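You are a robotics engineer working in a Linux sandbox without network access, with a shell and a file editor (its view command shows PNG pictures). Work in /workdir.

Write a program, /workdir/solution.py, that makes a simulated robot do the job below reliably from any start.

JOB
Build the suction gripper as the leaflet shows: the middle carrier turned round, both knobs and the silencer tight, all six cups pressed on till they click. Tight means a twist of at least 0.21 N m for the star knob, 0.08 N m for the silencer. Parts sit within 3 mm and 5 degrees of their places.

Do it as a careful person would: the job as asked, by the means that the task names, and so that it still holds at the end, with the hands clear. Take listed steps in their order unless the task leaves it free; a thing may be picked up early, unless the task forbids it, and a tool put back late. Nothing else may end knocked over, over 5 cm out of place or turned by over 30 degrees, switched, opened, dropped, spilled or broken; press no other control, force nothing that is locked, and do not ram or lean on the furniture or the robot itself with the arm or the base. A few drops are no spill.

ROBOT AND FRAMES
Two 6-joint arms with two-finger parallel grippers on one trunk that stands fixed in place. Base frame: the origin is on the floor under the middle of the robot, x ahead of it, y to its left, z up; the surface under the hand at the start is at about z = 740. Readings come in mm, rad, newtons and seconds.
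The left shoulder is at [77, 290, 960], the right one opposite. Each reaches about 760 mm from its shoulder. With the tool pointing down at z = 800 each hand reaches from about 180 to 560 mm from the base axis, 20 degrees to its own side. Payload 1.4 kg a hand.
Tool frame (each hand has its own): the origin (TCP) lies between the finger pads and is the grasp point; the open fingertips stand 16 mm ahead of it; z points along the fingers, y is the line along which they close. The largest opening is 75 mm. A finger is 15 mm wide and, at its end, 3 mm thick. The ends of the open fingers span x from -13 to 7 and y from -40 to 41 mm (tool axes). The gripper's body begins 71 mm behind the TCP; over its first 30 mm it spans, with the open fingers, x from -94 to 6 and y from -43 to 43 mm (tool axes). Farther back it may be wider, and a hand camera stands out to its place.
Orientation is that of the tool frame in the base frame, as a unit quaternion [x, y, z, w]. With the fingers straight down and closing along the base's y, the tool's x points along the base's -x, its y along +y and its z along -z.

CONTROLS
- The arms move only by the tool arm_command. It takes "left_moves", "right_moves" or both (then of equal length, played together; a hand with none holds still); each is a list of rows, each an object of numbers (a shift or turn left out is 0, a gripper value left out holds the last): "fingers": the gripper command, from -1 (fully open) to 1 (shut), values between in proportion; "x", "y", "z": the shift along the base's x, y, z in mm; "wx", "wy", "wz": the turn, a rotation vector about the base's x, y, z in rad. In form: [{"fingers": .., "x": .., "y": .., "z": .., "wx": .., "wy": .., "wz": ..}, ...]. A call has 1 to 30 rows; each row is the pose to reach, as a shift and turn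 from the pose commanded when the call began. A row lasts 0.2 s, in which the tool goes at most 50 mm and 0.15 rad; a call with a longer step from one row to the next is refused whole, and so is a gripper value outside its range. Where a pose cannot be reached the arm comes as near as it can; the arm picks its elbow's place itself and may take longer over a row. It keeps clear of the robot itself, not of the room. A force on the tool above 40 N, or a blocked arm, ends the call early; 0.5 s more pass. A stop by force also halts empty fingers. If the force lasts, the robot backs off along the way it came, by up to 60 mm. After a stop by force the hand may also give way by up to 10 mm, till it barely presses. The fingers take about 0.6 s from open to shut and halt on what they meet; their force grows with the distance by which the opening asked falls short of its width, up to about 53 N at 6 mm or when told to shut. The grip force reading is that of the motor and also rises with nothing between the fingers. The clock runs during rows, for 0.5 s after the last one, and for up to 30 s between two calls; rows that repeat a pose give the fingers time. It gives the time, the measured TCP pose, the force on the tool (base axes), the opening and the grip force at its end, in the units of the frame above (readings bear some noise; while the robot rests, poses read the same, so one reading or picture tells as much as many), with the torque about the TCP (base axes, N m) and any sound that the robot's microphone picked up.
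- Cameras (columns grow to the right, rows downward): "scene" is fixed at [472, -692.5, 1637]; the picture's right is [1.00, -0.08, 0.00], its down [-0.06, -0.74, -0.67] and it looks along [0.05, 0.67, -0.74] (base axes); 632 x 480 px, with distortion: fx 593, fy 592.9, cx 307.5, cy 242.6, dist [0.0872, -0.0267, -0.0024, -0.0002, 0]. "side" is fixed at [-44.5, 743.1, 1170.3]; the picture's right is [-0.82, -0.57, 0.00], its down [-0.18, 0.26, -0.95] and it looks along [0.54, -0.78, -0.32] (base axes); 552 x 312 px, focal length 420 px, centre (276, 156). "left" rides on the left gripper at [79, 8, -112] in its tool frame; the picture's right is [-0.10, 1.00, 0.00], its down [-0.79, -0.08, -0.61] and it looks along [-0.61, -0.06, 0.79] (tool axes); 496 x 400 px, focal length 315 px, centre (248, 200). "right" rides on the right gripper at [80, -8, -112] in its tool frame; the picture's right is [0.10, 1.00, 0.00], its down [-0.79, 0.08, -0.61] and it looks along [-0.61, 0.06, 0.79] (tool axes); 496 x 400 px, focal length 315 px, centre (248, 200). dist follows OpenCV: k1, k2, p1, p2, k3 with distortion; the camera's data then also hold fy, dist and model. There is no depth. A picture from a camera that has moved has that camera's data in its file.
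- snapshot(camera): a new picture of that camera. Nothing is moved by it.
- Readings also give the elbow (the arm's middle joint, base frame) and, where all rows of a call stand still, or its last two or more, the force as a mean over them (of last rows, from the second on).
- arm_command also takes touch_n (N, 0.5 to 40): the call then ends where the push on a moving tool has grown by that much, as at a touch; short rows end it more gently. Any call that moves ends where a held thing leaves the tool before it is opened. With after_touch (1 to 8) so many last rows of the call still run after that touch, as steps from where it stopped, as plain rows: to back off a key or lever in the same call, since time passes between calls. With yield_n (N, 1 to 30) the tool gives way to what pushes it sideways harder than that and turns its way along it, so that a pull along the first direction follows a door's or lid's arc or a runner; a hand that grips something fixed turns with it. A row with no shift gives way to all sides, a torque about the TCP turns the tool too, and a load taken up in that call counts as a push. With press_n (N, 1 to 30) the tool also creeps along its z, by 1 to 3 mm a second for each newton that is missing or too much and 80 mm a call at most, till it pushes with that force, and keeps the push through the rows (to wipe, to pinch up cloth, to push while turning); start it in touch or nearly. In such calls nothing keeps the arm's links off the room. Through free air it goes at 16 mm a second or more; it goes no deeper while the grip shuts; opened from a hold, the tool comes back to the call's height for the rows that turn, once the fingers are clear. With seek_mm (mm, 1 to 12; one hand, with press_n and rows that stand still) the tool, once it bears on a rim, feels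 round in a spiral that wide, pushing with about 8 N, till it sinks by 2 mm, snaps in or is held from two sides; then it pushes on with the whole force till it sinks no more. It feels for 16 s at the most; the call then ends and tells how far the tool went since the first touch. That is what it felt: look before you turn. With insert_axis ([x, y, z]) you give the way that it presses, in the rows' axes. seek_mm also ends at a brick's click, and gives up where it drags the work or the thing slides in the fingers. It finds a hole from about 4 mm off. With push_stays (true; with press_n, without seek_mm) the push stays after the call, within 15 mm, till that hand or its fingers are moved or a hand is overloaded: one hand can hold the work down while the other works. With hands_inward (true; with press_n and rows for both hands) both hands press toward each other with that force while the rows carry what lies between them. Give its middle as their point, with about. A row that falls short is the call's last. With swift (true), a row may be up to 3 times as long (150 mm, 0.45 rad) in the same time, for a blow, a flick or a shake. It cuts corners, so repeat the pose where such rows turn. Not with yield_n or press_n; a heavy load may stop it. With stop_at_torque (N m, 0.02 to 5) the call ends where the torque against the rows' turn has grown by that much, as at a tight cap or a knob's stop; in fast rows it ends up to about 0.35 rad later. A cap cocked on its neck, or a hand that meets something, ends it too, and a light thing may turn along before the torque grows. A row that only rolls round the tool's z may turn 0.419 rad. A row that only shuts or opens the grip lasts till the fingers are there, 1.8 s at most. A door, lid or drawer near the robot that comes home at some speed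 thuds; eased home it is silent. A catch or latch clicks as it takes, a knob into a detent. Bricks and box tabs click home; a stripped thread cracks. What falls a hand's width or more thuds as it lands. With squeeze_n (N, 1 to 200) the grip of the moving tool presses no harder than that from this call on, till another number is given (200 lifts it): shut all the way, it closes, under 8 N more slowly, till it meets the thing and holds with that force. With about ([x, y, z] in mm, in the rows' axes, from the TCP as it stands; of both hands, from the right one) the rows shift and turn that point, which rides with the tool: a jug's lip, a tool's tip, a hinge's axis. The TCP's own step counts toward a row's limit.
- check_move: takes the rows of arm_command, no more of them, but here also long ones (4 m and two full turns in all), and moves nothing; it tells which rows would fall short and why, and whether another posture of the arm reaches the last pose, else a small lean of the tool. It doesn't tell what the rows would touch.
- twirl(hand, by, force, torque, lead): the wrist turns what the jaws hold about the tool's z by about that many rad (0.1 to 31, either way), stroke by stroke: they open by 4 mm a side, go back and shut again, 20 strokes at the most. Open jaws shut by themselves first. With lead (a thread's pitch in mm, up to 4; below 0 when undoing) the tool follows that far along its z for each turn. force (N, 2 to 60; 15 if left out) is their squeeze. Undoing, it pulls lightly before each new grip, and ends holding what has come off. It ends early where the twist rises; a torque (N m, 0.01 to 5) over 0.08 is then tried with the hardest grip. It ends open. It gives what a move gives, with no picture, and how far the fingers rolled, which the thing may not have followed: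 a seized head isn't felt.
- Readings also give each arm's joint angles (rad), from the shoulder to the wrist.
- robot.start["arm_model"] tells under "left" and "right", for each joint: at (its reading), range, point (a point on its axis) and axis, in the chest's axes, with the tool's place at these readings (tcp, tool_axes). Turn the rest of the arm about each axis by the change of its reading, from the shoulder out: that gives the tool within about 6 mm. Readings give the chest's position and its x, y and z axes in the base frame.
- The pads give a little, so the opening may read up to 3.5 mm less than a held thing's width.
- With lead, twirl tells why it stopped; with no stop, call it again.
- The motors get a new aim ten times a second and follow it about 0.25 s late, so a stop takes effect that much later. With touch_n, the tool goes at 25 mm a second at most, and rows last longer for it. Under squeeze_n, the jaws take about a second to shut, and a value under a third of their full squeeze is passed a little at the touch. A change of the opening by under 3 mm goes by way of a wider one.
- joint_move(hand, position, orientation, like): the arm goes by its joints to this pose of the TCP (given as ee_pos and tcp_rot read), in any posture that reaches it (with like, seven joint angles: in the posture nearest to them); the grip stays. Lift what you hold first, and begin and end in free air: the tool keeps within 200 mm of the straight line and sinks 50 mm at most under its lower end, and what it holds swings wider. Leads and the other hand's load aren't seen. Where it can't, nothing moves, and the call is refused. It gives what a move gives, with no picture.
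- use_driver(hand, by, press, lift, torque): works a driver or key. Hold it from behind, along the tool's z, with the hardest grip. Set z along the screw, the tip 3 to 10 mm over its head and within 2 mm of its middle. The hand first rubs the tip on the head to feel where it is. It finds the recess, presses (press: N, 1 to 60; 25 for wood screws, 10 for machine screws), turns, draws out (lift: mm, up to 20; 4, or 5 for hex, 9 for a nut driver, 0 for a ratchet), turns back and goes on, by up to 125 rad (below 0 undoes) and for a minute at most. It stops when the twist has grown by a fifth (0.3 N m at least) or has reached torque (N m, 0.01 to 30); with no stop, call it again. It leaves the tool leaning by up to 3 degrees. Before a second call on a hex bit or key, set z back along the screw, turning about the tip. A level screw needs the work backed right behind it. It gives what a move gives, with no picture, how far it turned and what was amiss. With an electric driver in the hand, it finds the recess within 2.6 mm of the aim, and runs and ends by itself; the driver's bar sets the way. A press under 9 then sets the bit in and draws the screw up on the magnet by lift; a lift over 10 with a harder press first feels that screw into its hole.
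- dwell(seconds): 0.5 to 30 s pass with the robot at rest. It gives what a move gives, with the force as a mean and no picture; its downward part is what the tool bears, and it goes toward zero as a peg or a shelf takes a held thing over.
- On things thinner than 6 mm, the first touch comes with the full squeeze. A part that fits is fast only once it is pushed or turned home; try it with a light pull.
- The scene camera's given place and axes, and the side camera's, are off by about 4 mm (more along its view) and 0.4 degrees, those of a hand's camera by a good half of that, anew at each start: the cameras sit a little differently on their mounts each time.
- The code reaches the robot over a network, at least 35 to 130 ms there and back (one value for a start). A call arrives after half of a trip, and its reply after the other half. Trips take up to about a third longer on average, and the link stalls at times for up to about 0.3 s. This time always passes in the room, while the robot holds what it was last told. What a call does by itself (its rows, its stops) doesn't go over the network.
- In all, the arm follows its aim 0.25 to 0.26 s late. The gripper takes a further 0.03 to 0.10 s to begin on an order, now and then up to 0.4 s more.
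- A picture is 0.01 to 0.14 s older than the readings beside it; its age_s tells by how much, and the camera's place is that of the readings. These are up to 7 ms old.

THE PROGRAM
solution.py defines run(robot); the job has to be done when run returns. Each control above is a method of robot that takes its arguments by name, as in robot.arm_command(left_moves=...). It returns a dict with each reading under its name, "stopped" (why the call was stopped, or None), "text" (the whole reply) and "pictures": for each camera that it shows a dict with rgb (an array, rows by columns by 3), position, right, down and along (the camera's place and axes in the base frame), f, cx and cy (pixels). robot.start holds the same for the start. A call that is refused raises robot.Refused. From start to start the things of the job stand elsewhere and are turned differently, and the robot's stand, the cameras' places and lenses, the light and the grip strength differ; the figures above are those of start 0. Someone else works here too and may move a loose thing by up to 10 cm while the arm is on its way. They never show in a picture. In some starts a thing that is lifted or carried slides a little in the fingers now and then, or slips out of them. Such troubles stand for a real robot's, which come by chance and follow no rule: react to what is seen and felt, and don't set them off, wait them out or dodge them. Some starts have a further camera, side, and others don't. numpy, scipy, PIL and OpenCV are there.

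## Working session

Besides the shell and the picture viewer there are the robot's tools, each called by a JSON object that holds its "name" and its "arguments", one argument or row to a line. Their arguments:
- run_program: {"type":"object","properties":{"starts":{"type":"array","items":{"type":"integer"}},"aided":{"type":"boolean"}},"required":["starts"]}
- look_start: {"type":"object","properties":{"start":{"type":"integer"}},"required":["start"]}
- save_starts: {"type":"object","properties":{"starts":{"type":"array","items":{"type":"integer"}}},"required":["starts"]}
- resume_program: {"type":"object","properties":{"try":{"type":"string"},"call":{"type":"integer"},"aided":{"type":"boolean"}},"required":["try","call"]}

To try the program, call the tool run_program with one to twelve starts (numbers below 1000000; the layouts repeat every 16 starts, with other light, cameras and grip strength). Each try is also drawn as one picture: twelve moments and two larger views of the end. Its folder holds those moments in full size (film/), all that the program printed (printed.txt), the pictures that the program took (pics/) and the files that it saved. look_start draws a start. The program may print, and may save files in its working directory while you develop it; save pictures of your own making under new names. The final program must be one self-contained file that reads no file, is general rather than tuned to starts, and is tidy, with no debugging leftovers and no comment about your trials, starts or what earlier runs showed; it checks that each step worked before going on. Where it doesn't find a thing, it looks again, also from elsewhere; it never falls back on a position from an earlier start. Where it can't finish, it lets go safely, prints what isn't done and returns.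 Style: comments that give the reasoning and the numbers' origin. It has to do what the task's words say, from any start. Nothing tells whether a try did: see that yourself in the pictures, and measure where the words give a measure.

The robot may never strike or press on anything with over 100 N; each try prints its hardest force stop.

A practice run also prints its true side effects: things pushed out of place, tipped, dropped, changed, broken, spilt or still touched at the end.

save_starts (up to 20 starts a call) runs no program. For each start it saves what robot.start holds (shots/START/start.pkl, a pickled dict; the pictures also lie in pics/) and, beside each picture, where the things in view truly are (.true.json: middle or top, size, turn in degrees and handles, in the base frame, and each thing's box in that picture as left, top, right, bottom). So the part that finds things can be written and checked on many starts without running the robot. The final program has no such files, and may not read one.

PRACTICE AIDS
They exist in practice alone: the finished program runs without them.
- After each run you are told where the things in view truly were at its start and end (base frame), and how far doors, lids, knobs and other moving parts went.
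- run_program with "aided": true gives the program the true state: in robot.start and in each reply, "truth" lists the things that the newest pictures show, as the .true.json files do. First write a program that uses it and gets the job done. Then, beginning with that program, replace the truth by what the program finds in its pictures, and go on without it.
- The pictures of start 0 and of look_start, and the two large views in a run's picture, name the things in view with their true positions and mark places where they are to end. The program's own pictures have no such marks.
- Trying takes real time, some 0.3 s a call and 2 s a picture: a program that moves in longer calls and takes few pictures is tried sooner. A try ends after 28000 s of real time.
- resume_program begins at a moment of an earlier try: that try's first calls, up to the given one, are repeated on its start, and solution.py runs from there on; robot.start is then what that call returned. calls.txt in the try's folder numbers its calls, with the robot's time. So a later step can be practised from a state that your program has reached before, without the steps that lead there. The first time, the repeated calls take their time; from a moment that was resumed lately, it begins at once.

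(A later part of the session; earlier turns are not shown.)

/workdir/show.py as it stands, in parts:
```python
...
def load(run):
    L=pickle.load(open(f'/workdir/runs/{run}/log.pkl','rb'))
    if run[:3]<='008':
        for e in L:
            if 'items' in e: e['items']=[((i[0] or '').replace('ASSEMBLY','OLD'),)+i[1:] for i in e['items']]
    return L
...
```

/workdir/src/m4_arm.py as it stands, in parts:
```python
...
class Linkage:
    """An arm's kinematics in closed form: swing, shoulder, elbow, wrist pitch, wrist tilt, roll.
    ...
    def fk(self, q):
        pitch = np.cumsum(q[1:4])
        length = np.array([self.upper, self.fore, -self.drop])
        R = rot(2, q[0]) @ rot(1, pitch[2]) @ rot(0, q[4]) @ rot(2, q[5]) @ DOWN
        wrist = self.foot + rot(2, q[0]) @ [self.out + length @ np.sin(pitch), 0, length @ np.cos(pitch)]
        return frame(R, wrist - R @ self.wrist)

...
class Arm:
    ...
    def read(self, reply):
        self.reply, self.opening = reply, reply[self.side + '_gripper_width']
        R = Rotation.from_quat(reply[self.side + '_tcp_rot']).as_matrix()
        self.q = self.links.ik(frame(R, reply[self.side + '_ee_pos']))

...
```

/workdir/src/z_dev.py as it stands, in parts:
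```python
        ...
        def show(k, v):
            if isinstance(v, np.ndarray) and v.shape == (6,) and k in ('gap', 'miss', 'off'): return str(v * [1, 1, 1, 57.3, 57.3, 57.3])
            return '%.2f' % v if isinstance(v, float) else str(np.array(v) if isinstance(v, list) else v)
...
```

{"name": "resume_program", "arguments": {
  "try": "008_start9",
  "call": 195,
  "aided": true
}}

```text
start 9: the program ran to its end; ended at 809 s after 251 calls; force stops 0; side effects: none; picture: runs/014_start9/film.png
truly, at the start (base frame, mm): cup carrier middle [359.0, 170.0, 766.0], turned -35.0 degrees; cup carrier middle [419.0, 284.0, 766.0], turned -1.0 degrees; cup carrier middle [521.0, 210.0, 766.0], turned 26.0 degrees; clamp bar middle [666.0, 213.0, 746.0], turned -78.0 degrees; large suction cup middle [498.0, -164.0, 762.0], turned -120.0 degrees; small suction cup middle [457.0, -140.0, 759.0], turned -120.0 degrees; large suction cup middle [475.0, -203.0, 762.0], turned -120.0 degrees; small suction cup middle [434.0, -179.0, 759.0], turned -120.0 degrees; large suction cup middle [453.0, -242.0, 762.0], turned -120.0 degrees; small suction cup middle [411.0, -218.0, 759.0], turned -120.0 degrees; star knob middle [583.0, -87.0, 751.0], turned -75.0 degrees; star knob middle [586.0, -219.0, 751.0], turned -57.0 degrees; silencer middle [611.0, -164.0, 762.0], turned -125.0 degrees; peg board middle [455.0, -191.0, 748.0], turned -120.0 degrees
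truly, at the end (base frame, mm): cup carrier middle [500.0, 30.0, 826.0], turned -180.0 degrees; cup carrier middle [500.0, -21.0, 826.0], turned 0.0 degrees; cup carrier middle [500.0, 80.0, 826.0], turned 1.0 degrees; clamp bar middle [500.0, 30.0, 822.0], turned -90.0 degrees; large suction cup middle [499.0, -164.0, 762.0], turned -120.0 degrees; small suction cup middle [457.0, -141.0, 759.0], turned -120.0 degrees; large suction cup middle [476.0, -203.0, 762.0], turned -120.0 degrees; small suction cup middle [435.0, -180.0, 759.0], turned -120.0 degrees; large suction cup middle [461.0, -21.0, 838.0], turned -128.0 degrees; small suction cup middle [461.0, 30.0, 854.0], turned -73.0 degrees; star knob middle [583.0, -87.0, 751.0], turned -75.0 degrees; star knob middle [500.0, -60.0, 846.0], turned -1.0 degrees; silencer middle [597.0, 30.0, 823.0], turned -38.0 degrees; gripper leaflet middle [821.0, -14.0, 873.0], turned -92.0 degrees; peg board middle [455.0, -191.0, 748.0], turned -120.0 degrees
calls 446 real 381 s
```

```bash
cd /workdir; grep -v "== stroke" runs/014_start9/lines.txt | cut -c1-230 | sed 's/   */ /g' | tail -n +16 | head -150
```

```text
206 cheat along=-1.84 perp=[-0.9 0.2 -0.8]
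206 off off=[ 0.8 0.1 7.6 0.4 -0. 0. ]
209 plan direct=2.71 take=[5.1 2.1] final=0.00
209 plan side=right at=[ 450.8 -238.2] lean=15.00 tilt=0.00 spot=False
211 sight (0.86 180 0.84) gap=[ 2. -3.9 -2.2 -0.4 0.4 -4.4]
213 sight (0.78 218 0.77) gap=[-0.5 2.4 -1.1 -0. 0.1 1.4]
215 grip width=25.00 force=51.10 miss=[ 2.2 -0.4 1.2 0.3 -0.2 -0.1]
217 in hand (0.75 189 0.74) gap=[-0.6 0.3 0.6 -0.8 -0.5 0.3]
218 == above right large cup (50 s)
219 in hand (0.81 208 0.81) gap=[ 0.8 -0.1 -1. -0.2 0.7 0.1]
219 base (0.75 1158 0.00) gap=[ 0.6 2.5 -3. 0. -0.4 0.4]
219 cheat along=0.56 perp=[-0.6 -0.6 -0.9]
219 off off=[ 0.4 -1.8 32.3 -0.1 0.3 -0. ]
221 in hand (0.84 217 0.84) gap=[ 0.8 0.2 -0.7 -0.4 0.7 0.3]
221 base (0.70 1066 0.00) gap=[ 0.9 3. -1.6 0.1 -0.3 0.4]
221 cheat along=1.06 perp=[ 0.1 -0.7 -0.4]
221 off off=[ 1. 0.3 12.8 0.2 -0.5 0. ]
221 trimmed t=414.30 p=[460.7 -17.2 861.7] head=34.60 lag=[ 3.4 -15.5 8.9 -10.3 -7.6 -8.4] F=[7.5 4.7 0.2] M=[-0.04, 0.09, -0.03] w=25.50 true=[462.0, -21.0, 850.0] yaw -128 tilt 1
222 dipped 5.3 t=418.00 p=[460. -18.6 851.1] head=34.58 lag=[ 2.9 15.8 9.8 -4.8 -3.7 -3.1] F=[0.4 0.4 0.5] M=[-0.06, 0.05, 0.01] w=25.50 true=[460.0, -21.0, 841.0] yaw -128 tilt 0
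222 miss miss=[-0.1 -1.4 -5.3 -0.4 0.5 -0. ]
223 >> None | heard: snap
223 bear 8.5 t=420.70 p=[459.3 -17.8 847.8] head=34.67 lag=[ 0.5 33.8 23.2 -0.2 6.4 -2.5] F=[2.7 1.1 7.8] M=[-0.05, 0.19, 0.05] w=25.50 true=[461.0, -21.0, 838.0] yaw -128 tilt 0
225 in hand (0.84 219 0.84) gap=[ 1.1 0. -1.6 -0.5 0.5 0.2]
225 base (0.66 894 0.00) gap=[ 0.6 2.5 -2.1 0.1 -0.6 0.3]
225 cheat along=1.50 perp=[-0.1 -0.1 -0.2]
225 off off=[ 0. -0.3 0.6 -0.2 0.4 -0. ]
226 bear 6 t=424.50 p=[458.8 -18.1 847.3] head=34.67 lag=[ 1.9 48. 39. 5. 0.8 -4.2] F=[ 4.8 2.5 10.6] M=[-0.06, 0.26, 0.01] w=25.50 true=[461.0, -21.0, 838.0] yaw -128 tilt 0
226 keys k=['stopped', 'text', 'clock', 'chest position', 'chest axes', 'truth', 'pictures'] mean=[ 5.7 3.4 11.2]
227 bear 10 t=426.10 p=[458.6 -18.8 846.9] head=34.67 lag=[ 2.8 74.2 46.8 32.5 1.8 -7.6] F=[ 3.2 1.3 12.6] M=[-0.05, 0.16, -0.02] w=25.50 true=[461.0, -21.0, 838.0] yaw -128 tilt 0
227 keys k=['stopped', 'text', 'clock', 'chest position', 'chest axes', 'truth', 'pictures'] mean=[ 2.4 1.9 13.1]
228 bear 14 t=427.80 p=[458. -18.6 846. ] head=34.71 lag=[ 2.7 99. 55.2 48. 5.2 -9. ] F=[ 1.8 0.9 16. ] M=[-0.05, 0.15, 0.0] w=25.50 true=[461.0, -21.0, 838.0] yaw -128 tilt 0
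228 keys k=['stopped', 'text', 'clock', 'chest position', 'chest axes', 'truth', 'pictures'] mean=[ 1.2 0.3 16.2]
229 bear 18 t=429.40 p=[457.6 -19. 845.6] head=34.68 lag=[ 2.2 122.6 67.7 58. 8.2 -9.3] F=[-1.5 -1.1 19.7] M=[-0.01, 0.04, 0.0] w=25.50 true=[461.0, -21.0, 838.0] yaw -128 tilt 0
229 keys k=['stopped', 'text', 'clock', 'chest position', 'chest axes', 'truth', 'pictures'] mean=[-1. -1. 19.5]
230 bear 22 t=431.10 p=[456.2 -20. 844.2] head=34.67 lag=[ 2.3 143.4 82.2 62.3 12.3 -9.6] F=[-2.1 -1.3 22.1] M=[0.15, -0.06, 0.02] w=25.50 true=[461.0, -21.0, 838.0] yaw -128 tilt 0
230 keys k=['stopped', 'text', 'clock', 'chest position', 'chest axes', 'truth', 'pictures'] mean=[-1.5 -1.6 22.8]
231 bear 26 t=432.80 p=[454.7 -21.1 840.2] head=34.76 lag=[ 2.2 160.4 92.7 72.8 15. -11.4] F=[ 0.4 0.3 26.8] M=[0.15, -0.13, 0.06] w=25.50 true=[461.0, -21.0, 838.0] yaw -128 tilt 0
231 keys k=['stopped', 'text', 'clock', 'chest position', 'chest axes', 'truth', 'pictures'] mean=[ 0.1 -0.7 26.4]
233 in hand (0.86 222 0.86) gap=[ 1. -0.1 -1.3 0.1 0.8 -0.1]
233 base (0.66 906 0.00) gap=[ 1.3 1.3 -3. 0. -0.4 0.3]
233 cheat along=1.06 perp=[-0. -0.2 -0.2]
233 off off=[ 0. -0.2 0.6 0. 0. 0. ]
233 relaxed t=434.20 p=[460.4 -19. 848. ] head=34.60 lag=[ 3.1 10.9 9.5 7.3 0.2 -0.8] F=[-5.5 -3. 1.6] M=[0.06, -0.04, -0.02] w=25.50 true=[461.0, -21.0, 838.0] yaw -128 tilt 0
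237 left t=440.10 p=[449.5 -25.7 889.6] head=34.83 lag=[ 4.2 -21.1 -7.9 10. -0.7 -1.5] F=[-2.6 -2.6 -3.2] M=[0.02, -0.1, -0.01] w=41.60 true=[461.0, -21.0, 838.0] yaw -128 tilt 0
237 plan direct=6.05 take=[6.7 4.6] final=0.00
237 plan side=right at=[ 410.7 -215.4] lean=30.00 tilt=0.00 spot=False
239 sight (0.91 162 0.76) gap=[ 2.1 -3.6 -1.3 -0.1 0.1 6.7]
241 sight (0.80 184 0.65) gap=[ 0.3 0. -0.5 -0.1 -0.1 -0.3]
243 grip width=17.30 force=50.70 miss=[ 0.6 -0. -0.7 0.1 -0.1 0.2]
245 in hand (0.50 98 0.30) gap=[ 0.4 -0.1 0.2 0.7 -1. -0.3]
246 == above middle small cup (106 s)
247 in hand (0.57 113 0.47) gap=[ 0.3 0.2 -0.5 -0.9 0.1 0.4]
247 base (0.73 1464 0.00) gap=[ 0.6 3. -1.6 0.1 -0.1 0.3]
247 cheat along=-0.25 perp=[ 0.4 -0.4 -0. ]
247 off off=[-1.4 -5.6 31. 0.1 -0. 0. ]
249 in hand (0.57 111 0.46) gap=[ 0. 0. 0. -0.7 0.1 0.4]
249 base (0.70 1489 0.00) gap=[ 0.5 2.7 -1.7 0. -0. 0.3]
249 cheat along=-0.63 perp=[ 0.4 -0.3 0.1]
249 off off=[-0.4 -1.7 9.9 0.1 0. 0. ]
253 trimmed t=473.60 p=[458.9 32.4 869. ] head=39.01 lag=[ 0.7 12.4 8.4 -5.8 -7.5 -2.9] F=[-4.3 -3.2 0.7] M=[0.0, 0.02, 0.02] w=17.30 true=[461.0, 30.0, 861.0] yaw -73 tilt 1
254 dipped 4.1 t=475.40 p=[458.5 31.9 863.5] head=38.99 lag=[ 1.3 22.1 1.9 -0. -3.7 -2.1] F=[-1.5 -1.7 1.6] M=[-0.02, 0.08, -0.01] w=17.30 true=[461.0, 30.0, 856.0] yaw -73 tilt 2
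254 miss miss=[-0.7 -0.4 -4.1 -0.2 0.1 -0.2]
255 >> None | heard: snap
255 bear 7.0 t=478.10 p=[458.4 31.1 860.7] head=39.03 lag=[-1.2 38. 35.9 28.9 4.1 5. ] F=[0.2 0.4 6.9] M=[0.01, -0.08, -0.08] w=17.30 true=[461.0, 30.0, 854.0] yaw -73 tilt 2
257 in hand (0.64 137 0.51) gap=[ 1.7 -0.1 -2.2 -0.5 0.9 0.4]
257 base (0.51 1096 0.00) gap=[ 0.8 2. -0.8 0. -0.2 0.2]
257 cheat along=1.60 perp=[ 0. -0.3 -0.3]
257 off off=[ 0.9 0.2 2.3 -0.3 0.3 -0. ]
258 bear 6 t=481.90 p=[458.5 30.2 860.2] head=39.17 lag=[ 1.9 47.7 50.5 37.8 -3.6 -3.2] F=[ 1.6 2.3 10.2] M=[-0.13, -0.13, -0.02] w=17.70 true=[461.0, 30.0, 854.0] yaw -73 tilt 0
258 keys k=['stopped', 'text', 'clock', 'chest position', 'chest axes', 'truth', 'pictures'] mean=[ 1.4 1.6 10.8]
259 bear 10 t=483.50 p=[457.5 30.4 859.3] head=39.23 lag=[-0.2 77.4 54.7 80.8 -3. -5. ] F=[ 2.4 0.9 14.4] M=[-0.2, 0.08, 0.03] w=17.70 true=[461.0, 29.0, 854.0] yaw -73 tilt 0
259 keys k=['stopped', 'text', 'clock', 'chest position', 'chest axes', 'truth', 'pictures'] mean=[ 3.2 2.1 13.7]
260 bear 14 t=485.20 p=[457.2 29.3 858.5] head=39.23 lag=[ -1.6 100.1 73.8 106.8 -1.6 -5.9] F=[ 2.1 1.1 16. ] M=[-0.16, 0.06, -0.01] w=17.70 true=[461.0, 30.0, 854.0] yaw -73 tilt 0
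260 keys k=['stopped', 'text', 'clock', 'chest position', 'chest axes', 'truth', 'pictures'] mean=[ 2.8 2.1 16.7]
261 bear 18 t=486.80 p=[455.7 28.3 857.2] head=39.17 lag=[ -0.9 128.9 79.6 143.4 -2.5 -5.6] F=[-0.5 0.2 18.6] M=[-0.17, -0.02, 0.04] w=17.70 true=[461.0, 30.0, 854.0] yaw -73 tilt 0
261 keys k=['stopped', 'text', 'clock', 'chest position', 'chest axes', 'truth', 'pictures'] mean=[-0.2 -0.2 18.9]
262 bear 22 t=488.50 p=[454.6 26.3 854.5] head=39.09 lag=[ -0.8 151.4 92.8 172. -0. -4.8] F=[ 0. 0.4 23.4] M=[-0.14, -0.08, 0.01] w=17.70 true=[461.0, 30.0, 854.0] yaw -73 tilt 0
262 keys k=['stopped', 'text', 'clock', 'chest position', 'chest axes', 'truth', 'pictures'] mean=[ 0.6 0.8 23.2]
263 bear 26 t=490.20 p=[453.8 25.1 849.3] head=39.06 lag=[ 1. 164.6 112.6 200.3 0.1 -5.3] F=[ 1.5 2.6 25.9] M=[-0.05, -0.23, -0.02] w=17.70 true=[461.0, 30.0, 854.0] yaw -73 tilt 0
263 keys k=['stopped', 'text', 'clock', 'chest position', 'chest axes', 'truth', 'pictures'] mean=[ 1.2 1.1 25.8]
265 in hand (0.63 138 0.51) gap=[ 1.3 -0. -2. -0.5 0.1 0.3]
265 base (0.66 1405 0.00) gap=[ 0.3 2.3 -1.5 0. 0. 0.2]
265 cheat along=2.61 perp=[0.2 0.1 0.4]
265 off off=[-0.2 -0.2 0.6 -0.2 -0.2 0. ]
265 relaxed t=491.60 p=[458.6 31.7 861.4] head=39.18 lag=[-2.8 17.3 6.7 16.8 -3.1 2.9] F=[0.1 0.3 2.8] M=[-0.13, -0.02, -0.01] w=17.70 true=[461.0, 30.0, 854.0] yaw -73 tilt 0
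269 left t=497.50 p=[444.9 18.6 901.3] head=39.17 lag=[ -2.1 -21.5 17. 10.3 -2.9 1.4] F=[ 4.1 3.5 -1. ] M=[0.01, -0.09, -0.01] w=32.80 true=[461.0, 30.0, 854.0] yaw -73 tilt 0
269 plan direct=inf take=[inf 0.2] final=4.45
269 plan side=right at=[ 610.9 -162.5] lean=30.00 tilt=0.00 spot=[ 370. -120.]
271 sight (0.96 158 0.94) gap=[ 4.9 -0.3 -5.6 -0.1 -0.3 -6.1]
273 sight (0.84 178 0.75) gap=[-0.8 0.4 0.9 0.2 -0.1 0.4]
275 grip width=20.60 force=50.60 miss=[ 1.1 -0.1 0.9 -0.3 -0.3 0.2]
277 in hand (0.88 156 0.68) gap=[ 0.9 0. -1.4 0.3 3.6 -0.1]
279 in hand (0.88 158 0.69) gap=[-0. 0. 0.1 -0. -0. 0. ]
280 down miss=[-0.9 -1.1 -2.3 0.2 0.1 -0.4]
283 plan direct=4.45 take=[0. 0.] final=4.45
283 plan side=left at=[ 369.2 -121.1] lean=30.00 tilt=0.00 spot=False
286 sight (0.93 154 0.82) gap=[-2.2 -8. 0.2 -0.5 0.1 -2.4]
288 sight (0.83 174 0.74) gap=[-0.1 0.5 2. -0.2 0.1 -0.7]
290 grip width=20.50 force=50.60 miss=[ 1.8 -0.4 2.1 -0.3 -0.3 0.2]
292 in hand (0.84 145 0.65) gap=[-0.1 -0.3 1.1 -0.2 1.4 0.3]
293 == above silencer (181 s)
294 in hand (0.85 146 0.63) gap=[ 1.1 -0. -1.6 0.4 1.8 -0.5]
294 base (0.77 902 0.00) gap=[ 6.2 -2.7 2.1 -0.1 -0.1 0.2]
294 cheat along=-3.97 perp=[0.1 0.1 0. ]
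294 off off=[-10.6 5.1 29.4 0.4 -0.1 0. ]
296 in hand (0.84 144 0.62) gap=[-1.2 -0.2 2.7 0.2 2. -0.3]
296 base (0.51 460 0.00) gap=[ 4.6 -5.7 -0.7 -0.2 -1.3 1.5]
296 cheat along=-5.72 perp=[ 0.2 -0.2 0.6]
296 off off=[ 7. -1.8 21.1 -0.9 -0.4 -0. ]
304 trimmed t=563.00 p=[601.7 29.2 852.5] head=-27.65 lag=[ 2.6 -1. 6.2 2.5 -6.7 3. ] F=[ 4. -2.3 0.2] M=[-0.02, -0.09, 0.01] w=20.50 true=[598.0, 30.0, 833.0] yaw -38 tilt 2
305 dipped 4.0 t=565.30 p=[600.7 29. 844.7] head=-27.81 lag=[ 2.6 20.8 3.5 5.7 -3.8 4.8] F=[-10.4 5.6 -0.4] M=[-0.01, -0.2, -0.01] w=20.60 true=[597.0, 30.0, 826.0] yaw -38 tilt 0
305 miss miss=[-1.1 0.1 -4. -0. 2. -0.3]
306 bear 4.4 t=567.90 p=[598.6 27.3 844.4] head=-27.98 lag=[-3.3 9.9 37. 12.1 20.5 1.2] F=[ 7.3 -3.8 5.1] M=[-0.01, 0.21, -0.07] w=20.70 true=[597.0, 30.0, 826.0] yaw -39 tilt 0
308 in hand (0.73 127 0.52) gap=[-0.6 -0.2 2.9 0.2 4.3 -0.2]
308 base (0.75 1126 0.00) gap=[ 3.6 -4.6 1.3 0. 0.1 -0.3]
308 cheat along=-4.01 perp=[ 0.6 -0.2 1. ]
308 off off=[-0.7 -0.1 4.5 -0.7 -1. 0. ]
308 == on silencer (198 s)
308 sweep lo=-30.00 hi=35.00
310 turned t=571.90 p=[604.5 27. 845.8] head=-57.30 lag=[ 1.5 45.9 -15.5 64.5 -5.2 -16.1] F=[-13.3 6.3 0. ] M=[-0.07, -0.08, 0.11] w=20.90 true=[597.0, 30.0, 826.0] yaw -68 tilt 0
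316 turned t=582.40 p=[595.9 36.1 829.1] head=-56.94 lag=[ 4.8 60.1 -92.7 82.7 -41.9 -9.3] F=[-14.3 6.8 0. ] M=[-0.14, -0.08, 0.14] w=21.40 true=[597.0, 30.0, 826.0] yaw -132 tilt 0
322 turned t=593.30 p=[597. 35.3 837.8] head=-56.74 lag=[ 2.6 36.2 -66.4 29.2 -41.3 -14.3] F=[-15.3 6.4 -1.9] M=[-0.08, -0.13, 0.13] w=21.10 true=[597.0, 30.0, 826.0] yaw 166 tilt 0
328 turned t=604.00 p=[593.5 36.5 832.9] head=-56.80 lag=[ 9.2 84.4 -180.1 105.3 -60.5 -11.2] F=[ 1.7 -1.2 2.8] M=[-0.1, 0.47, 0.09] w=21.50 true=[597.0, 30.0, 826.0] yaw 99 tilt 0
333 turned t=614.70 p=[589. 43.8 822.2] head=-56.69 lag=[ 10.5 101.6 -248.8 139.1 -90.2 -1.7] F=[-6.7 3.8 -0.6] M=[0.06, 0.31, 0.13] w=19.70 true=[597.0, 30.0, 825.0] yaw 28 tilt 0
338 turned t=625.70 p=[588.2 46.4 820.7] head=-56.81 lag=[ 6.2 87.8 -223.1 109.7 -86.5 3.2] F=[-2.9 2. -2.2] M=[-0.03, -0.07, 0.08] w=18.70 true=[597.0, 30.0, 825.0] yaw -35 tilt 0
344 turned t=636.20 p=[591.4 41.9 824.4] head=-56.94 lag=[ 7.6 104.5 -248.7 150.1 -75.7 0.6] F=[-8.1 3.6 0.1] M=[-0.18, 0.05, 0.09] w=20.90 true=[597.0, 30.0, 825.0] yaw -96 tilt 0
349 turned t=647.40 p=[589.3 46.3 820.8] head=-56.31 lag=[ 6. 99.9 -248. 135.9 -89.9 -4.4] F=[-4.3 2.3 -0.2] M=[0.0, 0.14, 0.13] w=19.50 true=[597.0, 30.0, 825.0] yaw -160 tilt 0
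354 turned t=658.10 p=[588.8 49.2 820.2] head=-56.70 lag=[ 0.8 94.5 -236.6 118. -84.2 6. ] F=[ 6.6 -1.3 1.9] M=[0.05, 0.08, 0.1] w=17.60 true=[597.0, 30.0, 825.0] yaw 139 tilt 0
360 turned t=669.10 p=[591. 44.4 821.6] head=-56.49 lag=[ 2.9 105.7 -259.2 155.6 -73.8 -4.2] F=[-9.3 3. -0.3] M=[-0.09, 0.01, 0.07] w=20.50 true=[597.0, 30.0, 824.0] yaw 79 tilt 0
365 turned t=680.10 p=[591.3 44.5 818.2] head=-56.04 lag=[ 1.2 106.9 -275.8 176. -71. -12.1] F=[-4.6 1.2 -0.1] M=[-0.1, 0.21, 0.14] w=20.50 true=[597.0, 30.0, 824.0] yaw 20 tilt 0
370 turned t=690.50 p=[590.8 45.3 820.8] head=-56.17 lag=[ 2.8 122.9 -296.9 186.7 -78.4 -7.6] F=[ 2.7 -1.9 0.1] M=[-0.03, 0.38, 0.15] w=20.30 true=[597.0, 30.0, 824.0] yaw -40 tilt 0
376 turned t=701.40 p=[587.8 48.8 818.3] head=-56.40 lag=[ 3.4 120.6 -296. 168.6 -89.8 0.5] F=[ 6.1 -2.4 0.3] M=[-0.02, 0.19, 0.07] w=17.20 true=[597.0, 30.0, 824.0] yaw -91 tilt 0
381 turned t=712.80 p=[590.9 45.8 818.4] head=-55.73 lag=[ -0.5 114.6 -288.4 182.5 -71.7 -16. ] F=[ 4.8 -3.5 -0.2] M=[-0.1, 0.5, 0.16] w=20.00 true=[597.0, 30.0, 824.0] yaw -134 tilt 0
386 turned t=723.20 p=[592.4 43.2 823.9] head=-56.24 lag=[ -0.5 135. -312.1 208.7 -60.7 -10.3] F=[-8.2 2.6 -0.3] M=[-0.19, 0.07, 0.09] w=21.30 true=[597.0, 30.0, 823.0] yaw -178 tilt 0
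392 turned t=734.30 p=[592.4 43.9 823.9] head=-56.28 lag=[ -2.5 96.2 -229. 135. -57.2 -9.8] F=[-3. 0.6 -0.4] M=[-0.03, 0.18, 0.05] w=20.80 true=[597.0, 30.0, 823.0] yaw 130 tilt 0
397 turned t=745.00 p=[592. 41.6 822.4] head=-56.39 lag=[ 6. 124.8 -295.1 196.1 -72.8 -8.9] F=[11.5 -6.7 4.4] M=[-0.14, 0.58, 0.07] w=21.60 true=[597.0, 30.0, 823.0] yaw 75 tilt 0
402 turned t=756.20 p=[589.2 49.6 817.6] head=-56.40 lag=[ 4.3 149.3 -357.6 228.1 -99.9 5.6] F=[-4.4 1.5 0.7] M=[-0.07, 0.04, 0.13] w=18.30 true=[597.0, 30.0, 823.0] yaw 26 tilt 0
403 >> stopped in row 2 (left hand): the held thing left the tool; the commanded pose is now the measured one | stopped in row 2 (left hand): the held thing left the tool; the commanded pose is now the measured one
408 turned t=767.00 p=[600.4 32.2 838.2] head=-56.98 lag=[ 2.4 25.3 -37.7 26. -32.1 -13.6] F=[-15.7 7.7 0.6] M=[-0.15, -0.13, 0.21] w=21.40 true=[597.0, 30.0, 823.0] yaw -29 tilt 0
408 == tight (349 s)
414 more 15 1 t=774.00 p=[598.1 28.6 837.7] head=-16.87 lag=[ -0.7 -0.7 -3.3 2.5 -9.3 -13.6] F=[ 8.1 -5.5 1. ] M=[0.04, 0.11, 0.12] w=21.40 true=[597.0, 30.0, 823.0] yaw -29 tilt 0
415 more 15 2 t=775.10 p=[598.1 28.4 837.8] head=-17.79 lag=[ 0.8 -2.1 -0.2 0.1 -15.6 -21.9] F=[ 8.3 -5.6 1. ] M=[-0.02, 0.14, 0.15] w=21.40 true=[597.0, 30.0, 823.0] yaw -30 tilt 0
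416 more 15 3 t=776.20 p=[597.8 29. 837.7] head=-19.21 lag=[ 0.3 -3.5 3.3 -4.8 -15.4 -21.6] F=[ 2.6 -1.9 0.7] M=[-0.1, 0.03, 0.23] w=21.40 true=[597.0, 30.0, 823.0] yaw -31 tilt 0
417 more 15 4 t=777.30 p=[598.8 29.2 837.6] head=-20.49 lag=[ -0.5 -8.8 13. -8.8 -17. -22.9] F=[ 3.7 -3.8 1.7] M=[0.0, 0.06, 0.24] w=21.40 true=[597.0, 30.0, 823.0] yaw -32 tilt 0
418 more 15 5 t=778.30 p=[598.5 29. 837.7] head=-21.93 lag=[ -0. -8.4 12.8 -9.5 -16.2 -23.7] F=[ 6.8 -4.3 0.4] M=[0.03, 0.04, 0.24] w=21.40 true=[597.0, 30.0, 823.0] yaw -33 tilt 0
419 more 15 6 t=779.40 p=[598.4 28.7 837.6] head=-23.36 lag=[ 1.2 -6.8 8.8 -5.7 -18.1 -24. ] F=[ 6.9 -3.7 1.3] M=[-0.07, 0.1, 0.2] w=21.40 true=[597.0, 30.0, 823.0] yaw -34 tilt 0
420 more 15 7 t=780.50 p=[598.3 28.7 837.6] head=-24.66 lag=[ 2. -4.9 4.7 -2.5 -20.4 -26.2] F=[ 6.7 -4.3 1.2] M=[-0.1, 0.05, 0.18] w=21.40 true=[597.0, 30.0, 823.0] yaw -35 tilt 0
425 more 30 1 t=786.30 p=[600.2 27. 847.3] head=-16.88 lag=[ 1.6 2.4 -8.1 4. -12.2 -19.1] F=[-9.1 5. -0.8] M=[-0.04, -0.08, 0.17] w=20.70 true=[597.0, 30.0, 823.0] yaw -36 tilt 0
426 more 30 2 t=787.40 p=[600.8 27.1 847.6] head=-17.81 lag=[ 2.2 -0.8 -0.3 -1.1 -18.3 -26.3] F=[ 0.7 -0.6 -1. ] M=[-0.01, 0.03, 0.19] w=20.70 true=[597.0, 30.0, 823.0] yaw -36 tilt 0
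427 more 30 3 t=788.40 p=[600.7 27.1 847.5] head=-19.25 lag=[ 1.9 -1.5 0.8 -1.8 -17.3 -26.5] F=[0.5 0.2 0. ] M=[-0.19, 0.0, 0.18] w=20.70 true=[597.0, 30.0, 823.0] yaw -38 tilt 0
```

```bash
cd /workdir; export OMP_NUM_THREADS=1; tail -22 runs/014_start9/lines.txt | cut -c1-200| sed 's/   */ /g' ; cat > q3.py <<'E'
from show import *
L=load(sys.argv[1]);np.set_printoptions(precision=3);a,b=int(sys.argv[2]),int(sys.argv[3])
st=L[0]['reply'];K={s:Linkage(st,s) for s in('left','right')}
for e in L:
    if e['tag']=='play' and a<=e['call']<=b:
        c=[x for x in L if x['tag']=='call' and x['call']==e['call']][0];r=c['reply'];s=e['side'];k=K[s]
        print(e['call'],len(c['kw'][s+'_moves']),'aim',np.round(e['aim'],2),np.round(k.fk(e['aim'])[:3,3]),'is',np.round(k.fk(e['q'])[:3,3]),np.round((e['aim']-e['q'])*1e3),'w',r[s+'_gripper_width'],r[s+'_ft_force'],[l for l in r['text'].split('\n') if l and not l.startswith(('left_','right_','chest','clock'))])
E
python3 q3.py 014_start9 306 334
```

```text
416 more 15 3 t=776.20 p=[597.8 29. 837.7] head=-19.21 lag=[ 0.3 -3.5 3.3 -4.8 -15.4 -21.6] F=[ 2.6 -1.9 0.7] M=[-0.1, 0.03, 0.23] w=21.40 true=[597.0, 30.0, 823.0] yaw -31 tilt 0
417 more 15 4 t=777.30 p=[598.8 29.2 837.6] head=-20.49 lag=[ -0.5 -8.8 13. -8.8 -17. -22.9] F=[ 3.7 -3.8 1.7] M=[0.0, 0.06, 0.24] w=21.40 true=[597.0, 30.0, 823.0] yaw -32 tilt 0
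418 more 15 5 t=778.30 p=[598.5 29. 837.7] head=-21.93 lag=[ -0. -8.4 12.8 -9.5 -16.2 -23.7] F=[ 6.8 -4.3 0.4] M=[0.03, 0.04, 0.24] w=21.40 true=[597.0, 30.0, 823.0] yaw -33 tilt 0
419 more 15 6 t=779.40 p=[598.4 28.7 837.6] head=-23.36 lag=[ 1.2 -6.8 8.8 -5.7 -18.1 -24. ] F=[ 6.9 -3.7 1.3] M=[-0.07, 0.1, 0.2] w=21.40 true=[597.0, 30.0, 823.0] yaw -34 tilt 0
420 more 15 7 t=780.50 p=[598.3 28.7 837.6] head=-24.66 lag=[ 2. -4.9 4.7 -2.5 -20.4 -26.2] F=[ 6.7 -4.3 1.2] M=[-0.1, 0.05, 0.18] w=21.40 true=[597.0, 30.0, 823.0] yaw -35 tilt 0
425 more 30 1 t=786.30 p=[600.2 27. 847.3] head=-16.88 lag=[ 1.6 2.4 -8.1 4. -12.2 -19.1] F=[-9.1 5. -0.8] M=[-0.04, -0.08, 0.17] w=20.70 true=[597.0, 30.0, 823.0] yaw -36 tilt 0
426 more 30 2 t=787.40 p=[600.8 27.1 847.6] head=-17.81 lag=[ 2.2 -0.8 -0.3 -1.1 -18.3 -26.3] F=[ 0.7 -0.6 -1. ] M=[-0.01, 0.03, 0.19] w=20.70 true=[597.0, 30.0, 823.0] yaw -36 tilt 0
427 more 30 3 t=788.40 p=[600.7 27.1 847.5] head=-19.25 lag=[ 1.9 -1.5 0.8 -1.8 -17.3 -26.5] F=[0.5 0.2 0. ] M=[-0.19, 0.0, 0.18] w=20.70 true=[597.0, 30.0, 823.0] yaw -38 tilt 0
428 more 30 4 t=789.40 p=[600.7 27.2 847.5] head=-19.72 lag=[ 3.2 -2.1 2. -3.2 -26.3 -42.2] F=[-1.4 1.5 -0.1] M=[-0.15, -0.07, 0.36] w=20.70 true=[597.0, 30.0, 823.0] yaw -38 tilt 0
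429 more 30 5 t=790.50 p=[600.9 27.1 847.7] head=-21.13 lag=[ 3.4 -4.8 8.1 -7.2 -27.4 -42.1] F=[ 2.4 -2. 0.9] M=[-0.06, 0.0, 0.38] w=20.70 true=[597.0, 30.0, 823.0] yaw -38 tilt 0
430 more 30 6 t=791.50 p=[601.1 27.1 847.7] head=-22.46 lag=[ 2.9 -9.4 17.8 -14.2 -26.3 -44.1] F=[ 4.8 -4.1 1. ] M=[-0.07, 0.09, 0.38] w=20.70 true=[597.0, 30.0, 823.0] yaw -38 tilt 0
431 more 30 7 t=792.60 p=[600.6 27. 847.7] head=-23.80 lag=[ 4. 5.7 -13.9 10.2 -28.9 -46. ] F=[ 1.3 -1.6 0.1] M=[-0.08, 0.02, 0.38] w=20.70 true=[597.0, 30.0, 823.0] yaw -38 tilt 0
436 more 200 1 t=797.80 p=[600.1 26.7 842.7] head=-16.59 lag=[ -0. -4. 10.3 -6.1 -10.6 -20.2] F=[ 2. -2. 1.2] M=[0.01, 0.01, 0.23] w=20.30 true=[597.0, 30.0, 823.0] yaw -38 tilt 0
437 more 200 2 t=798.90 p=[600.3 26.8 842.9] head=-16.72 lag=[ 1.8 -6.6 16.1 -10.9 -23.4 -41.3] F=[ 7.3 -4.9 2.2] M=[0.07, 0.25, 0.35] w=20.30 true=[597.0, 30.0, 823.0] yaw -38 tilt 0
438 more 200 3 t=799.90 p=[599.5 27.4 842.3] head=-17.24 lag=[ 1.8 0.5 -0.2 -1.4 -28. -57. ] F=[-12.7 6.4 -2.7] M=[-0.22, -0.25, 0.53] w=20.30 true=[597.0, 30.0, 823.0] yaw -38 tilt 0
439 more 200 4 t=801.00 p=[599.9 28.1 842.4] head=-17.95 lag=[ 1.7 0.2 1.1 -2.5 -35. -67.6] F=[-8.7 3.6 -1.3] M=[-0.14, -0.18, 0.66] w=20.30 true=[597.0, 30.0, 823.0] yaw -38 tilt 0
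440 more 200 5 t=802.00 p=[600.8 27.7 842.7] head=-19.52 lag=[ 0.8 -3. 7.6 -3.2 -31.7 -65.5] F=[ 7. -4.9 2.7] M=[-0.09, 0.14, 0.61] w=20.30 true=[597.0, 30.0, 823.0] yaw -38 tilt 0
441 more 200 6 t=803.10 p=[600.8 27.3 842.7] head=-21.42 lag=[ 1. -4.1 9.8 -3.8 -28.4 -58.2] F=[ 2.9 -2.9 2. ] M=[-0.03, 0.12, 0.55] w=20.30 true=[597.0, 30.0, 823.0] yaw -38 tilt 0
442 more 200 7 t=804.20 p=[600.3 27.7 842.4] head=-22.72 lag=[ 1.2 -1.2 3.3 -0.8 -30.1 -60.1] F=[-7.3 3.4 -1.7] M=[-0.11, -0.02, 0.55] w=20.30 true=[597.0, 30.0, 823.0] yaw -38 tilt 0
444 open t=806.50 p=[600. 26.9 842.8] head=-22.69 lag=[ 2.2 -1.6 4.9 -3.9 -3.1 -1.2] F=[-5.6 3.2 -0.8] M=[-0.02, -0.04, -0.02] w=34.60 true=[597.0, 30.0, 823.0] yaw -38 tilt 0
445 base (0.74 1150 0.00) gap=[ 4.5 -4.7 2.2 0. 0.2 -0.2]
446 up t=808.90 p=[603.2 26.5 876.7] head=-22.64 lag=[ 1. 15.2 -5. 8.1 -2.2 -0.9] F=[-8.7 4.1 -0.5] M=[-0.06, -0.11, -0.01] w=34.60 true=[597.0, 30.0, 823.0] yaw -38 tilt 0
306 10 aim [-0.49  1.03  0.67 -2.28  0.03  0.02] [583.  24. 838.] is [594.  16. 858.] [-3. 10. 37. 12. 20.  1.] w 20.7 [7.3, -3.8, 5.1] ["left joints allow a turn about the tool's z of: [2.094, -2.094]"]
307 2 aim [-0.49  1.02  0.63 -2.29  0.01  0.02] [594.  16. 858.] is [593.  16. 859.] [ 0.  6. -8.  5. -1.  0.] w 20.7 [-8.2, 4.9, -3.1] ["left joints allow a turn about the tool's z of: [2.094, -2.094]"]
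309 7 aim [-0.44  1.19  0.36 -2.03 -0.26 -0.49] [585.  25. 832.] is [599.  17. 858.] [  2.  46. -15.  65.  -5. -16.] w 20.9 [-13.3, 6.3, 0.0] ["left joints allow a turn about the tool's z of: [1.571, -2.618]"]
311 2 aim [-0.44  1.14  0.38 -2.09 -0.26 -0.47] [599.  17. 858.] is [598.  17. 858.] [ 2.  3. -6.  1. -2. -2.] w 20.9 [-12.6, 5.0, -2.4] ["left joints allow a turn about the tool's z of: [1.571, -2.618]"]
312 1 aim [-0.44  1.14  0.38 -2.09 -0.26 -0.47] [599.  17. 858.] is [599.  17. 859.] [ 0.  3. -4.  1. -0. -0.] w 34.1 [2.4, -0.6, -0.3] ["left joints allow a turn about the tool's z of: [1.571, -2.618]"]
313 13 aim [-0.54  1.21  0.27 -1.98  0.34  0.62] [592.  15. 850.] is [599.  10. 870.] [ -4.  35. -10.  33.  19.   8.] w 34.1 [-12.0, 8.8, -2.1] ["left joints allow a turn about the tool's z of: [0.175, -1.396]"]
314 1 aim [-0.54  1.2   0.27 -2.    0.33  0.62] [596.  12. 858.] is [591.  10. 846.] [  1. -15.  -8.  -2.  17.  -0.] w 21.1 [0.8, 0.3, -0.9] ["left joints allow a turn about the tool's z of: [0.175, -1.396]"]
315 13 aim [-0.44  1.19  0.36 -2.03 -0.26 -0.49] [585.  25. 831.] is [591.  26. 841.] [  5.  60. -93.  83. -42.  -9.] w 21.4 [-14.3, 6.8, 0.0] ["left joints allow a turn about the tool's z of: [1.571, -2.618]"]
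317 2 aim [-0.45  1.13  0.46 -2.11 -0.22 -0.48] [591.  26. 841.] is [590.  25. 843.] [  4.  35. -67.  49.  -7.  -2.] w 21.5 [14.8, -6.8, 1.9] ["left joints allow a turn about the tool's z of: [1.571, -2.618]"]
318 1 aim [-0.45  1.13  0.46 -2.11 -0.22 -0.48] [591.  26. 841.] is [587.  28. 836.] [  3.  39. -94.  57. -10.  -2.] w 34.3 [5.0, -1.1, 0.3] ["left joints allow a turn about the tool's z of: [1.571, -2.618]"]
319 13 aim [-0.54  1.21  0.27 -1.98  0.34  0.62] [592.  15. 850.] is [591.  14. 854.] [ -1.  33. -50.  28.  10.   8.] w 34.5 [-13.7, 8.2, -2.1] ["left joints allow a turn about the tool's z of: [0.175, -1.396]"]
320 1 aim [-0.55  1.2   0.3  -1.99  0.34  0.62] [588.  16. 845.] is [591.  11. 852.] [  0.  -8.  40. -12.  15.  -1.] w 21.3 [3.4, -1.8, 1.8] ["left joints allow a turn about the tool's z of: [0.175, -1.396]"]
321 13 aim [-0.44  1.17  0.35 -2.05 -0.27 -0.49] [594.  19. 849.] is [592.  25. 850.] [  3.  36. -66.  29. -41. -14.] w 21.1 [-15.3, 6.4, -1.9] ["left joints allow a turn about the tool's z of: [1.571, -2.618]"]
323 2 aim [-0.45  1.13  0.42 -2.08 -0.23 -0.48] [592.  25. 850.] is [593.  26. 850.] [-1.  0.  0.  1. -2.  1.] w 21.1 [9.3, -3.4, 1.8] ["left joints allow a turn about the tool's z of: [1.571, -2.618]"]
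324 1 aim [-0.45  1.13  0.42 -2.08 -0.23 -0.48] [592.  25. 850.] is [589.  27. 844.] [  1.   1. -20.   2.  -7.   0.] w 34.2 [13.4, -5.4, -0.5] ["left joints allow a turn about the tool's z of: [1.571, -2.618]"]
325 13 aim [-0.54  1.21  0.27 -1.98  0.34  0.62] [592.  15. 850.] is [602.   8. 877.] [-3. 35. 12. 31. 12.  1.] w 34.4 [-11.5, 6.7, 0.8] ["left joints allow a turn about the tool's z of: [0.175, -1.396]"]
326 1 aim [-0.54  1.2   0.25 -2.    0.34  0.62] [598.  10. 863.] is [590.  11. 848.] [  1. -16. -11. -15.  15.  -1.] w 21.0 [-11.7, 7.1, -0.9] ["left joints allow a turn about the tool's z of: [0.175, -1.396]"]
327 13 aim [-0.44  1.17  0.35 -2.05 -0.27 -0.49] [594.  19. 849.] is [589.  26. 845.] [   9.   84. -180.  105.  -60.  -11.] w 21.5 [1.7, -1.2, 2.8] ["left joints allow a turn about the tool's z of: [1.571, -2.618]"]
329 2 aim [-0.45  1.08  0.53 -2.16 -0.21 -0.48] [589.  26. 845.] is [588.  27. 845.] [  3.  46. -96.  75. -15.  -1.] w 21.9 [10.2, -3.2, 4.3] ["left joints allow a turn about the tool's z of: [1.571, -2.618]"]
330 1 aim [-0.45  1.08  0.53 -2.16 -0.21 -0.48] [589.  26. 845.] is [583.  34. 833.] [   3.   48. -137.   85.  -34.    1.] w 33.8 [-5.4, 3.6, 0.4] ["left joints allow a turn about the tool's z of: [1.571, -2.618]"]
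331 13 aim [-0.54  1.21  0.27 -1.98  0.34  0.62] [592.  15. 850.] is [597.   9. 864.] [ 1. 20.  4. 21. 11.  1.] w 34.2 [-9.4, 5.7, 0.9] ["left joints allow a turn about the tool's z of: [0.175, -1.396]"]
332 1 aim [-0.55  1.21  0.26 -1.99  0.34  0.62] [594.  12. 854.] is [584.  11. 836.] [  6. -25.  -2. -24.  16.  -0.] w 19.5 [-3.3, 1.5, 0.4] ["left joints allow a turn about the tool's z of: [0.175, -1.396]"]
333 13 aim [-0.44  1.17  0.35 -2.05 -0.27 -0.49] [594.  19. 849.] is [585.  33. 834.] [  10.  102. -249.  139.  -90.   -2.] w 19.7 [-6.7, 3.8, -0.6] ["left joints allow a turn about the tool's z of: [1.571, -2.618]"]
334 2 aim [-0.45  1.07  0.6  -2.19 -0.18 -0.49] [585.  33. 834.] is [585.  34. 834.] [   8.   51. -112.   99.  -31.    3.] w 20.6 [9.3, -3.6, 4.5] ["left joints allow a turn about the tool's z of: [1.571, -2.618]"]
```

```bash
cd /workdir; export OMP_NUM_THREADS=1; python3 - <<'E'
import sys;sys.argv=['x']
exec(open('/workdir/show.py').read().split("if __name__")[0])
L=load('014_start9');t=0;np.set_printoptions(precision=3)
for c in L:
    if c['tag']=='call':
        r=c['reply']
        if 309<=c['call']<=333 and c['name']=='arm_command': print(c['call'],len(c['kw']['left_moves']),'%.1f'%(r['clock']-t),r['left_joint angles'],r['left_ee_pos'],r['left_elbow'])
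        t=r.get('clock',t)
c=[c for c in L if c['tag']=='call' and c['call']==313][0]
for m in c['kw']['left_moves']: print({k:round(v,3) for k,v in m.items()})
print(L[0]['reply']['arm_model']['left']['range'])
E
python3 show.py 014_start9 308 310 316 328 360 445
```

```text
309 7 2.9 [0.445, 1.145, 0.0, 0.616, 0.812, 1.311, -0.473] [599.4, 17.2, 858.4] [294.5, 186.8, 1067.8]
311 2 1.2 [0.447, 1.141, 0.0, 0.621, 0.81, 1.312, -0.471] [598.2, 16.6, 858.3] [295.5, 189.0, 1071.0]
312 1 1.0 [0.445, 1.145, 0.0, 0.614, 0.813, 1.312, -0.471] [599.0, 17.1, 859.0] [294.0, 188.3, 1070.3]
313 13 3.3 [0.539, 1.175, 0.0, 0.52, 0.885, 1.89, 0.609] [599.1, 9.7, 869.6] [285.9, 163.9, 1063.9]
314 1 1.7 [0.545, 1.216, 0.0, 0.51, 0.909, 1.885, 0.618] [591.0, 10.4, 846.1] [292.1, 161.2, 1052.5]
315 13 3.3 [0.449, 1.127, 0.0, 0.702, 0.787, 1.349, -0.48] [591.4, 25.9, 841.0] [293.5, 187.9, 1073.6]
317 2 1.3 [0.452, 1.094, 0.0, 0.761, 0.744, 1.356, -0.478] [590.4, 25.1, 842.8] [292.3, 191.4, 1080.6]
318 1 1.1 [0.45, 1.091, 0.0, 0.789, 0.735, 1.358, -0.478] [587.0, 27.7, 836.4] [289.7, 190.3, 1080.8]
319 13 3.2 [0.543, 1.173, 0.0, 0.565, 0.885, 1.897, 0.607] [590.9, 14.1, 854.3] [285.9, 165.6, 1062.3]
320 1 1.9 [0.546, 1.211, 0.0, 0.496, 0.922, 1.892, 0.618] [591.2, 10.6, 852.2] [287.2, 160.8, 1054.5]
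321 13 3.4 [0.445, 1.134, 0.0, 0.654, 0.824, 1.342, -0.475] [592.3, 25.3, 849.7] [293.7, 186.8, 1073.4]
323 2 1.2 [0.445, 1.133, 0.0, 0.656, 0.822, 1.344, -0.475] [593.0, 25.8, 850.1] [293.7, 186.8, 1073.4]
324 1 1.2 [0.447, 1.129, 0.0, 0.682, 0.817, 1.349, -0.475] [589.1, 27.5, 843.6] [295.3, 186.7, 1071.8]
325 13 3.2 [0.541, 1.178, 0.0, 0.49, 0.892, 1.897, 0.618] [602.4, 8.0, 876.8] [287.3, 167.5, 1057.8]
326 1 1.9 [0.545, 1.216, 0.0, 0.499, 0.922, 1.888, 0.62] [590.4, 10.9, 848.5] [290.0, 158.9, 1053.6]
327 13 3.2 [0.452, 1.082, 0.0, 0.775, 0.745, 1.36, -0.478] [589.0, 26.2, 845.1] [290.7, 185.1, 1083.5]
329 2 1.3 [0.456, 1.038, 0.0, 0.867, 0.672, 1.375, -0.476] [588.3, 27.1, 845.3] [283.1, 191.5, 1090.3]
330 1 1.0 [0.456, 1.037, 0.0, 0.908, 0.663, 1.396, -0.478] [582.7, 33.9, 833.1] [283.1, 191.5, 1090.3]
331 13 3.3 [0.545, 1.19, 0.0, 0.503, 0.897, 1.897, 0.616] [597.3, 8.8, 864.4] [286.3, 162.1, 1059.2]
332 1 1.8 [0.552, 1.234, 0.0, 0.501, 0.935, 1.89, 0.62] [583.5, 10.8, 836.3] [291.2, 157.7, 1048.1]
333 13 3.3 [0.454, 1.066, 0.0, 0.843, 0.71, 1.389, -0.487] [584.9, 33.3, 834.1] [287.0, 190.3, 1089.9]
{'x': -3.335, 'y': -1.571, 'z': 6.758, 'wx': -0.004, 'wy': 0.004, 'wz': 0.075}
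{'x': -3.475, 'y': -1.909, 'z': 7.216, 'wx': -0.017, 'wy': 0.008, 'wz': 0.187}
{'x': -3.644, 'y': -2.332, 'z': 7.647, 'wx': -0.032, 'wy': 0.013, 'wz': 0.325}
{'x': -3.8, 'y': -2.519, 'z': 7.718, 'wx': -0.04, 'wy': 0.017, 'wz': 0.402}
{'x': -3.807, 'y': -2.812, 'z': 7.952, 'wx': -0.05, 'wy': 0.018, 'wz': 0.48}
{'x': -5.424, 'y': -2.229, 'z': 0.145, 'wx': -0.045, 'wy': 0.036, 'wz': 0.56}
{'x': -6.946, 'y': -1.645, 'z': -7.459, 'wx': -0.04, 'wy': 0.049, 'wz': 0.641}
{'x': -7.102, 'y': -1.82, 'z': -7.577, 'wx': -0.047, 'wy': 0.053, 'wz': 0.719}
{'x': -7.09, 'y': -2.015, 'z': -7.539, 'wx': -0.055, 'wy': 0.053, 'wz': 0.796}
{'x': -7.258, 'y': -2.275, 'z': -7.772, 'wx': -0.068, 'wy': 0.056, 'wz': 0.933}
{'x': -7.454, 'y': -2.41, 'z': -8.08, 'wx': -0.078, 'wy': 0.058, 'wz': 1.044}
{'x': -7.667, 'y': -2.435, 'z': -8.376, 'wx': -0.085, 'wy': 0.06, 'wz': 1.124}
{'x': -7.667, 'y': -2.435, 'z': -8.376, 'wx': -0.085, 'wy': 0.06, 'wz': 1.124}
[[-2.58309, 3.01942], [-1.53589, 2.05949], [0.0, 0.0], [0.03491, 3.05433], [-1.53589, 1.53589], [0.03491, 3.10669], [-2.05949, 2.05949]]
```

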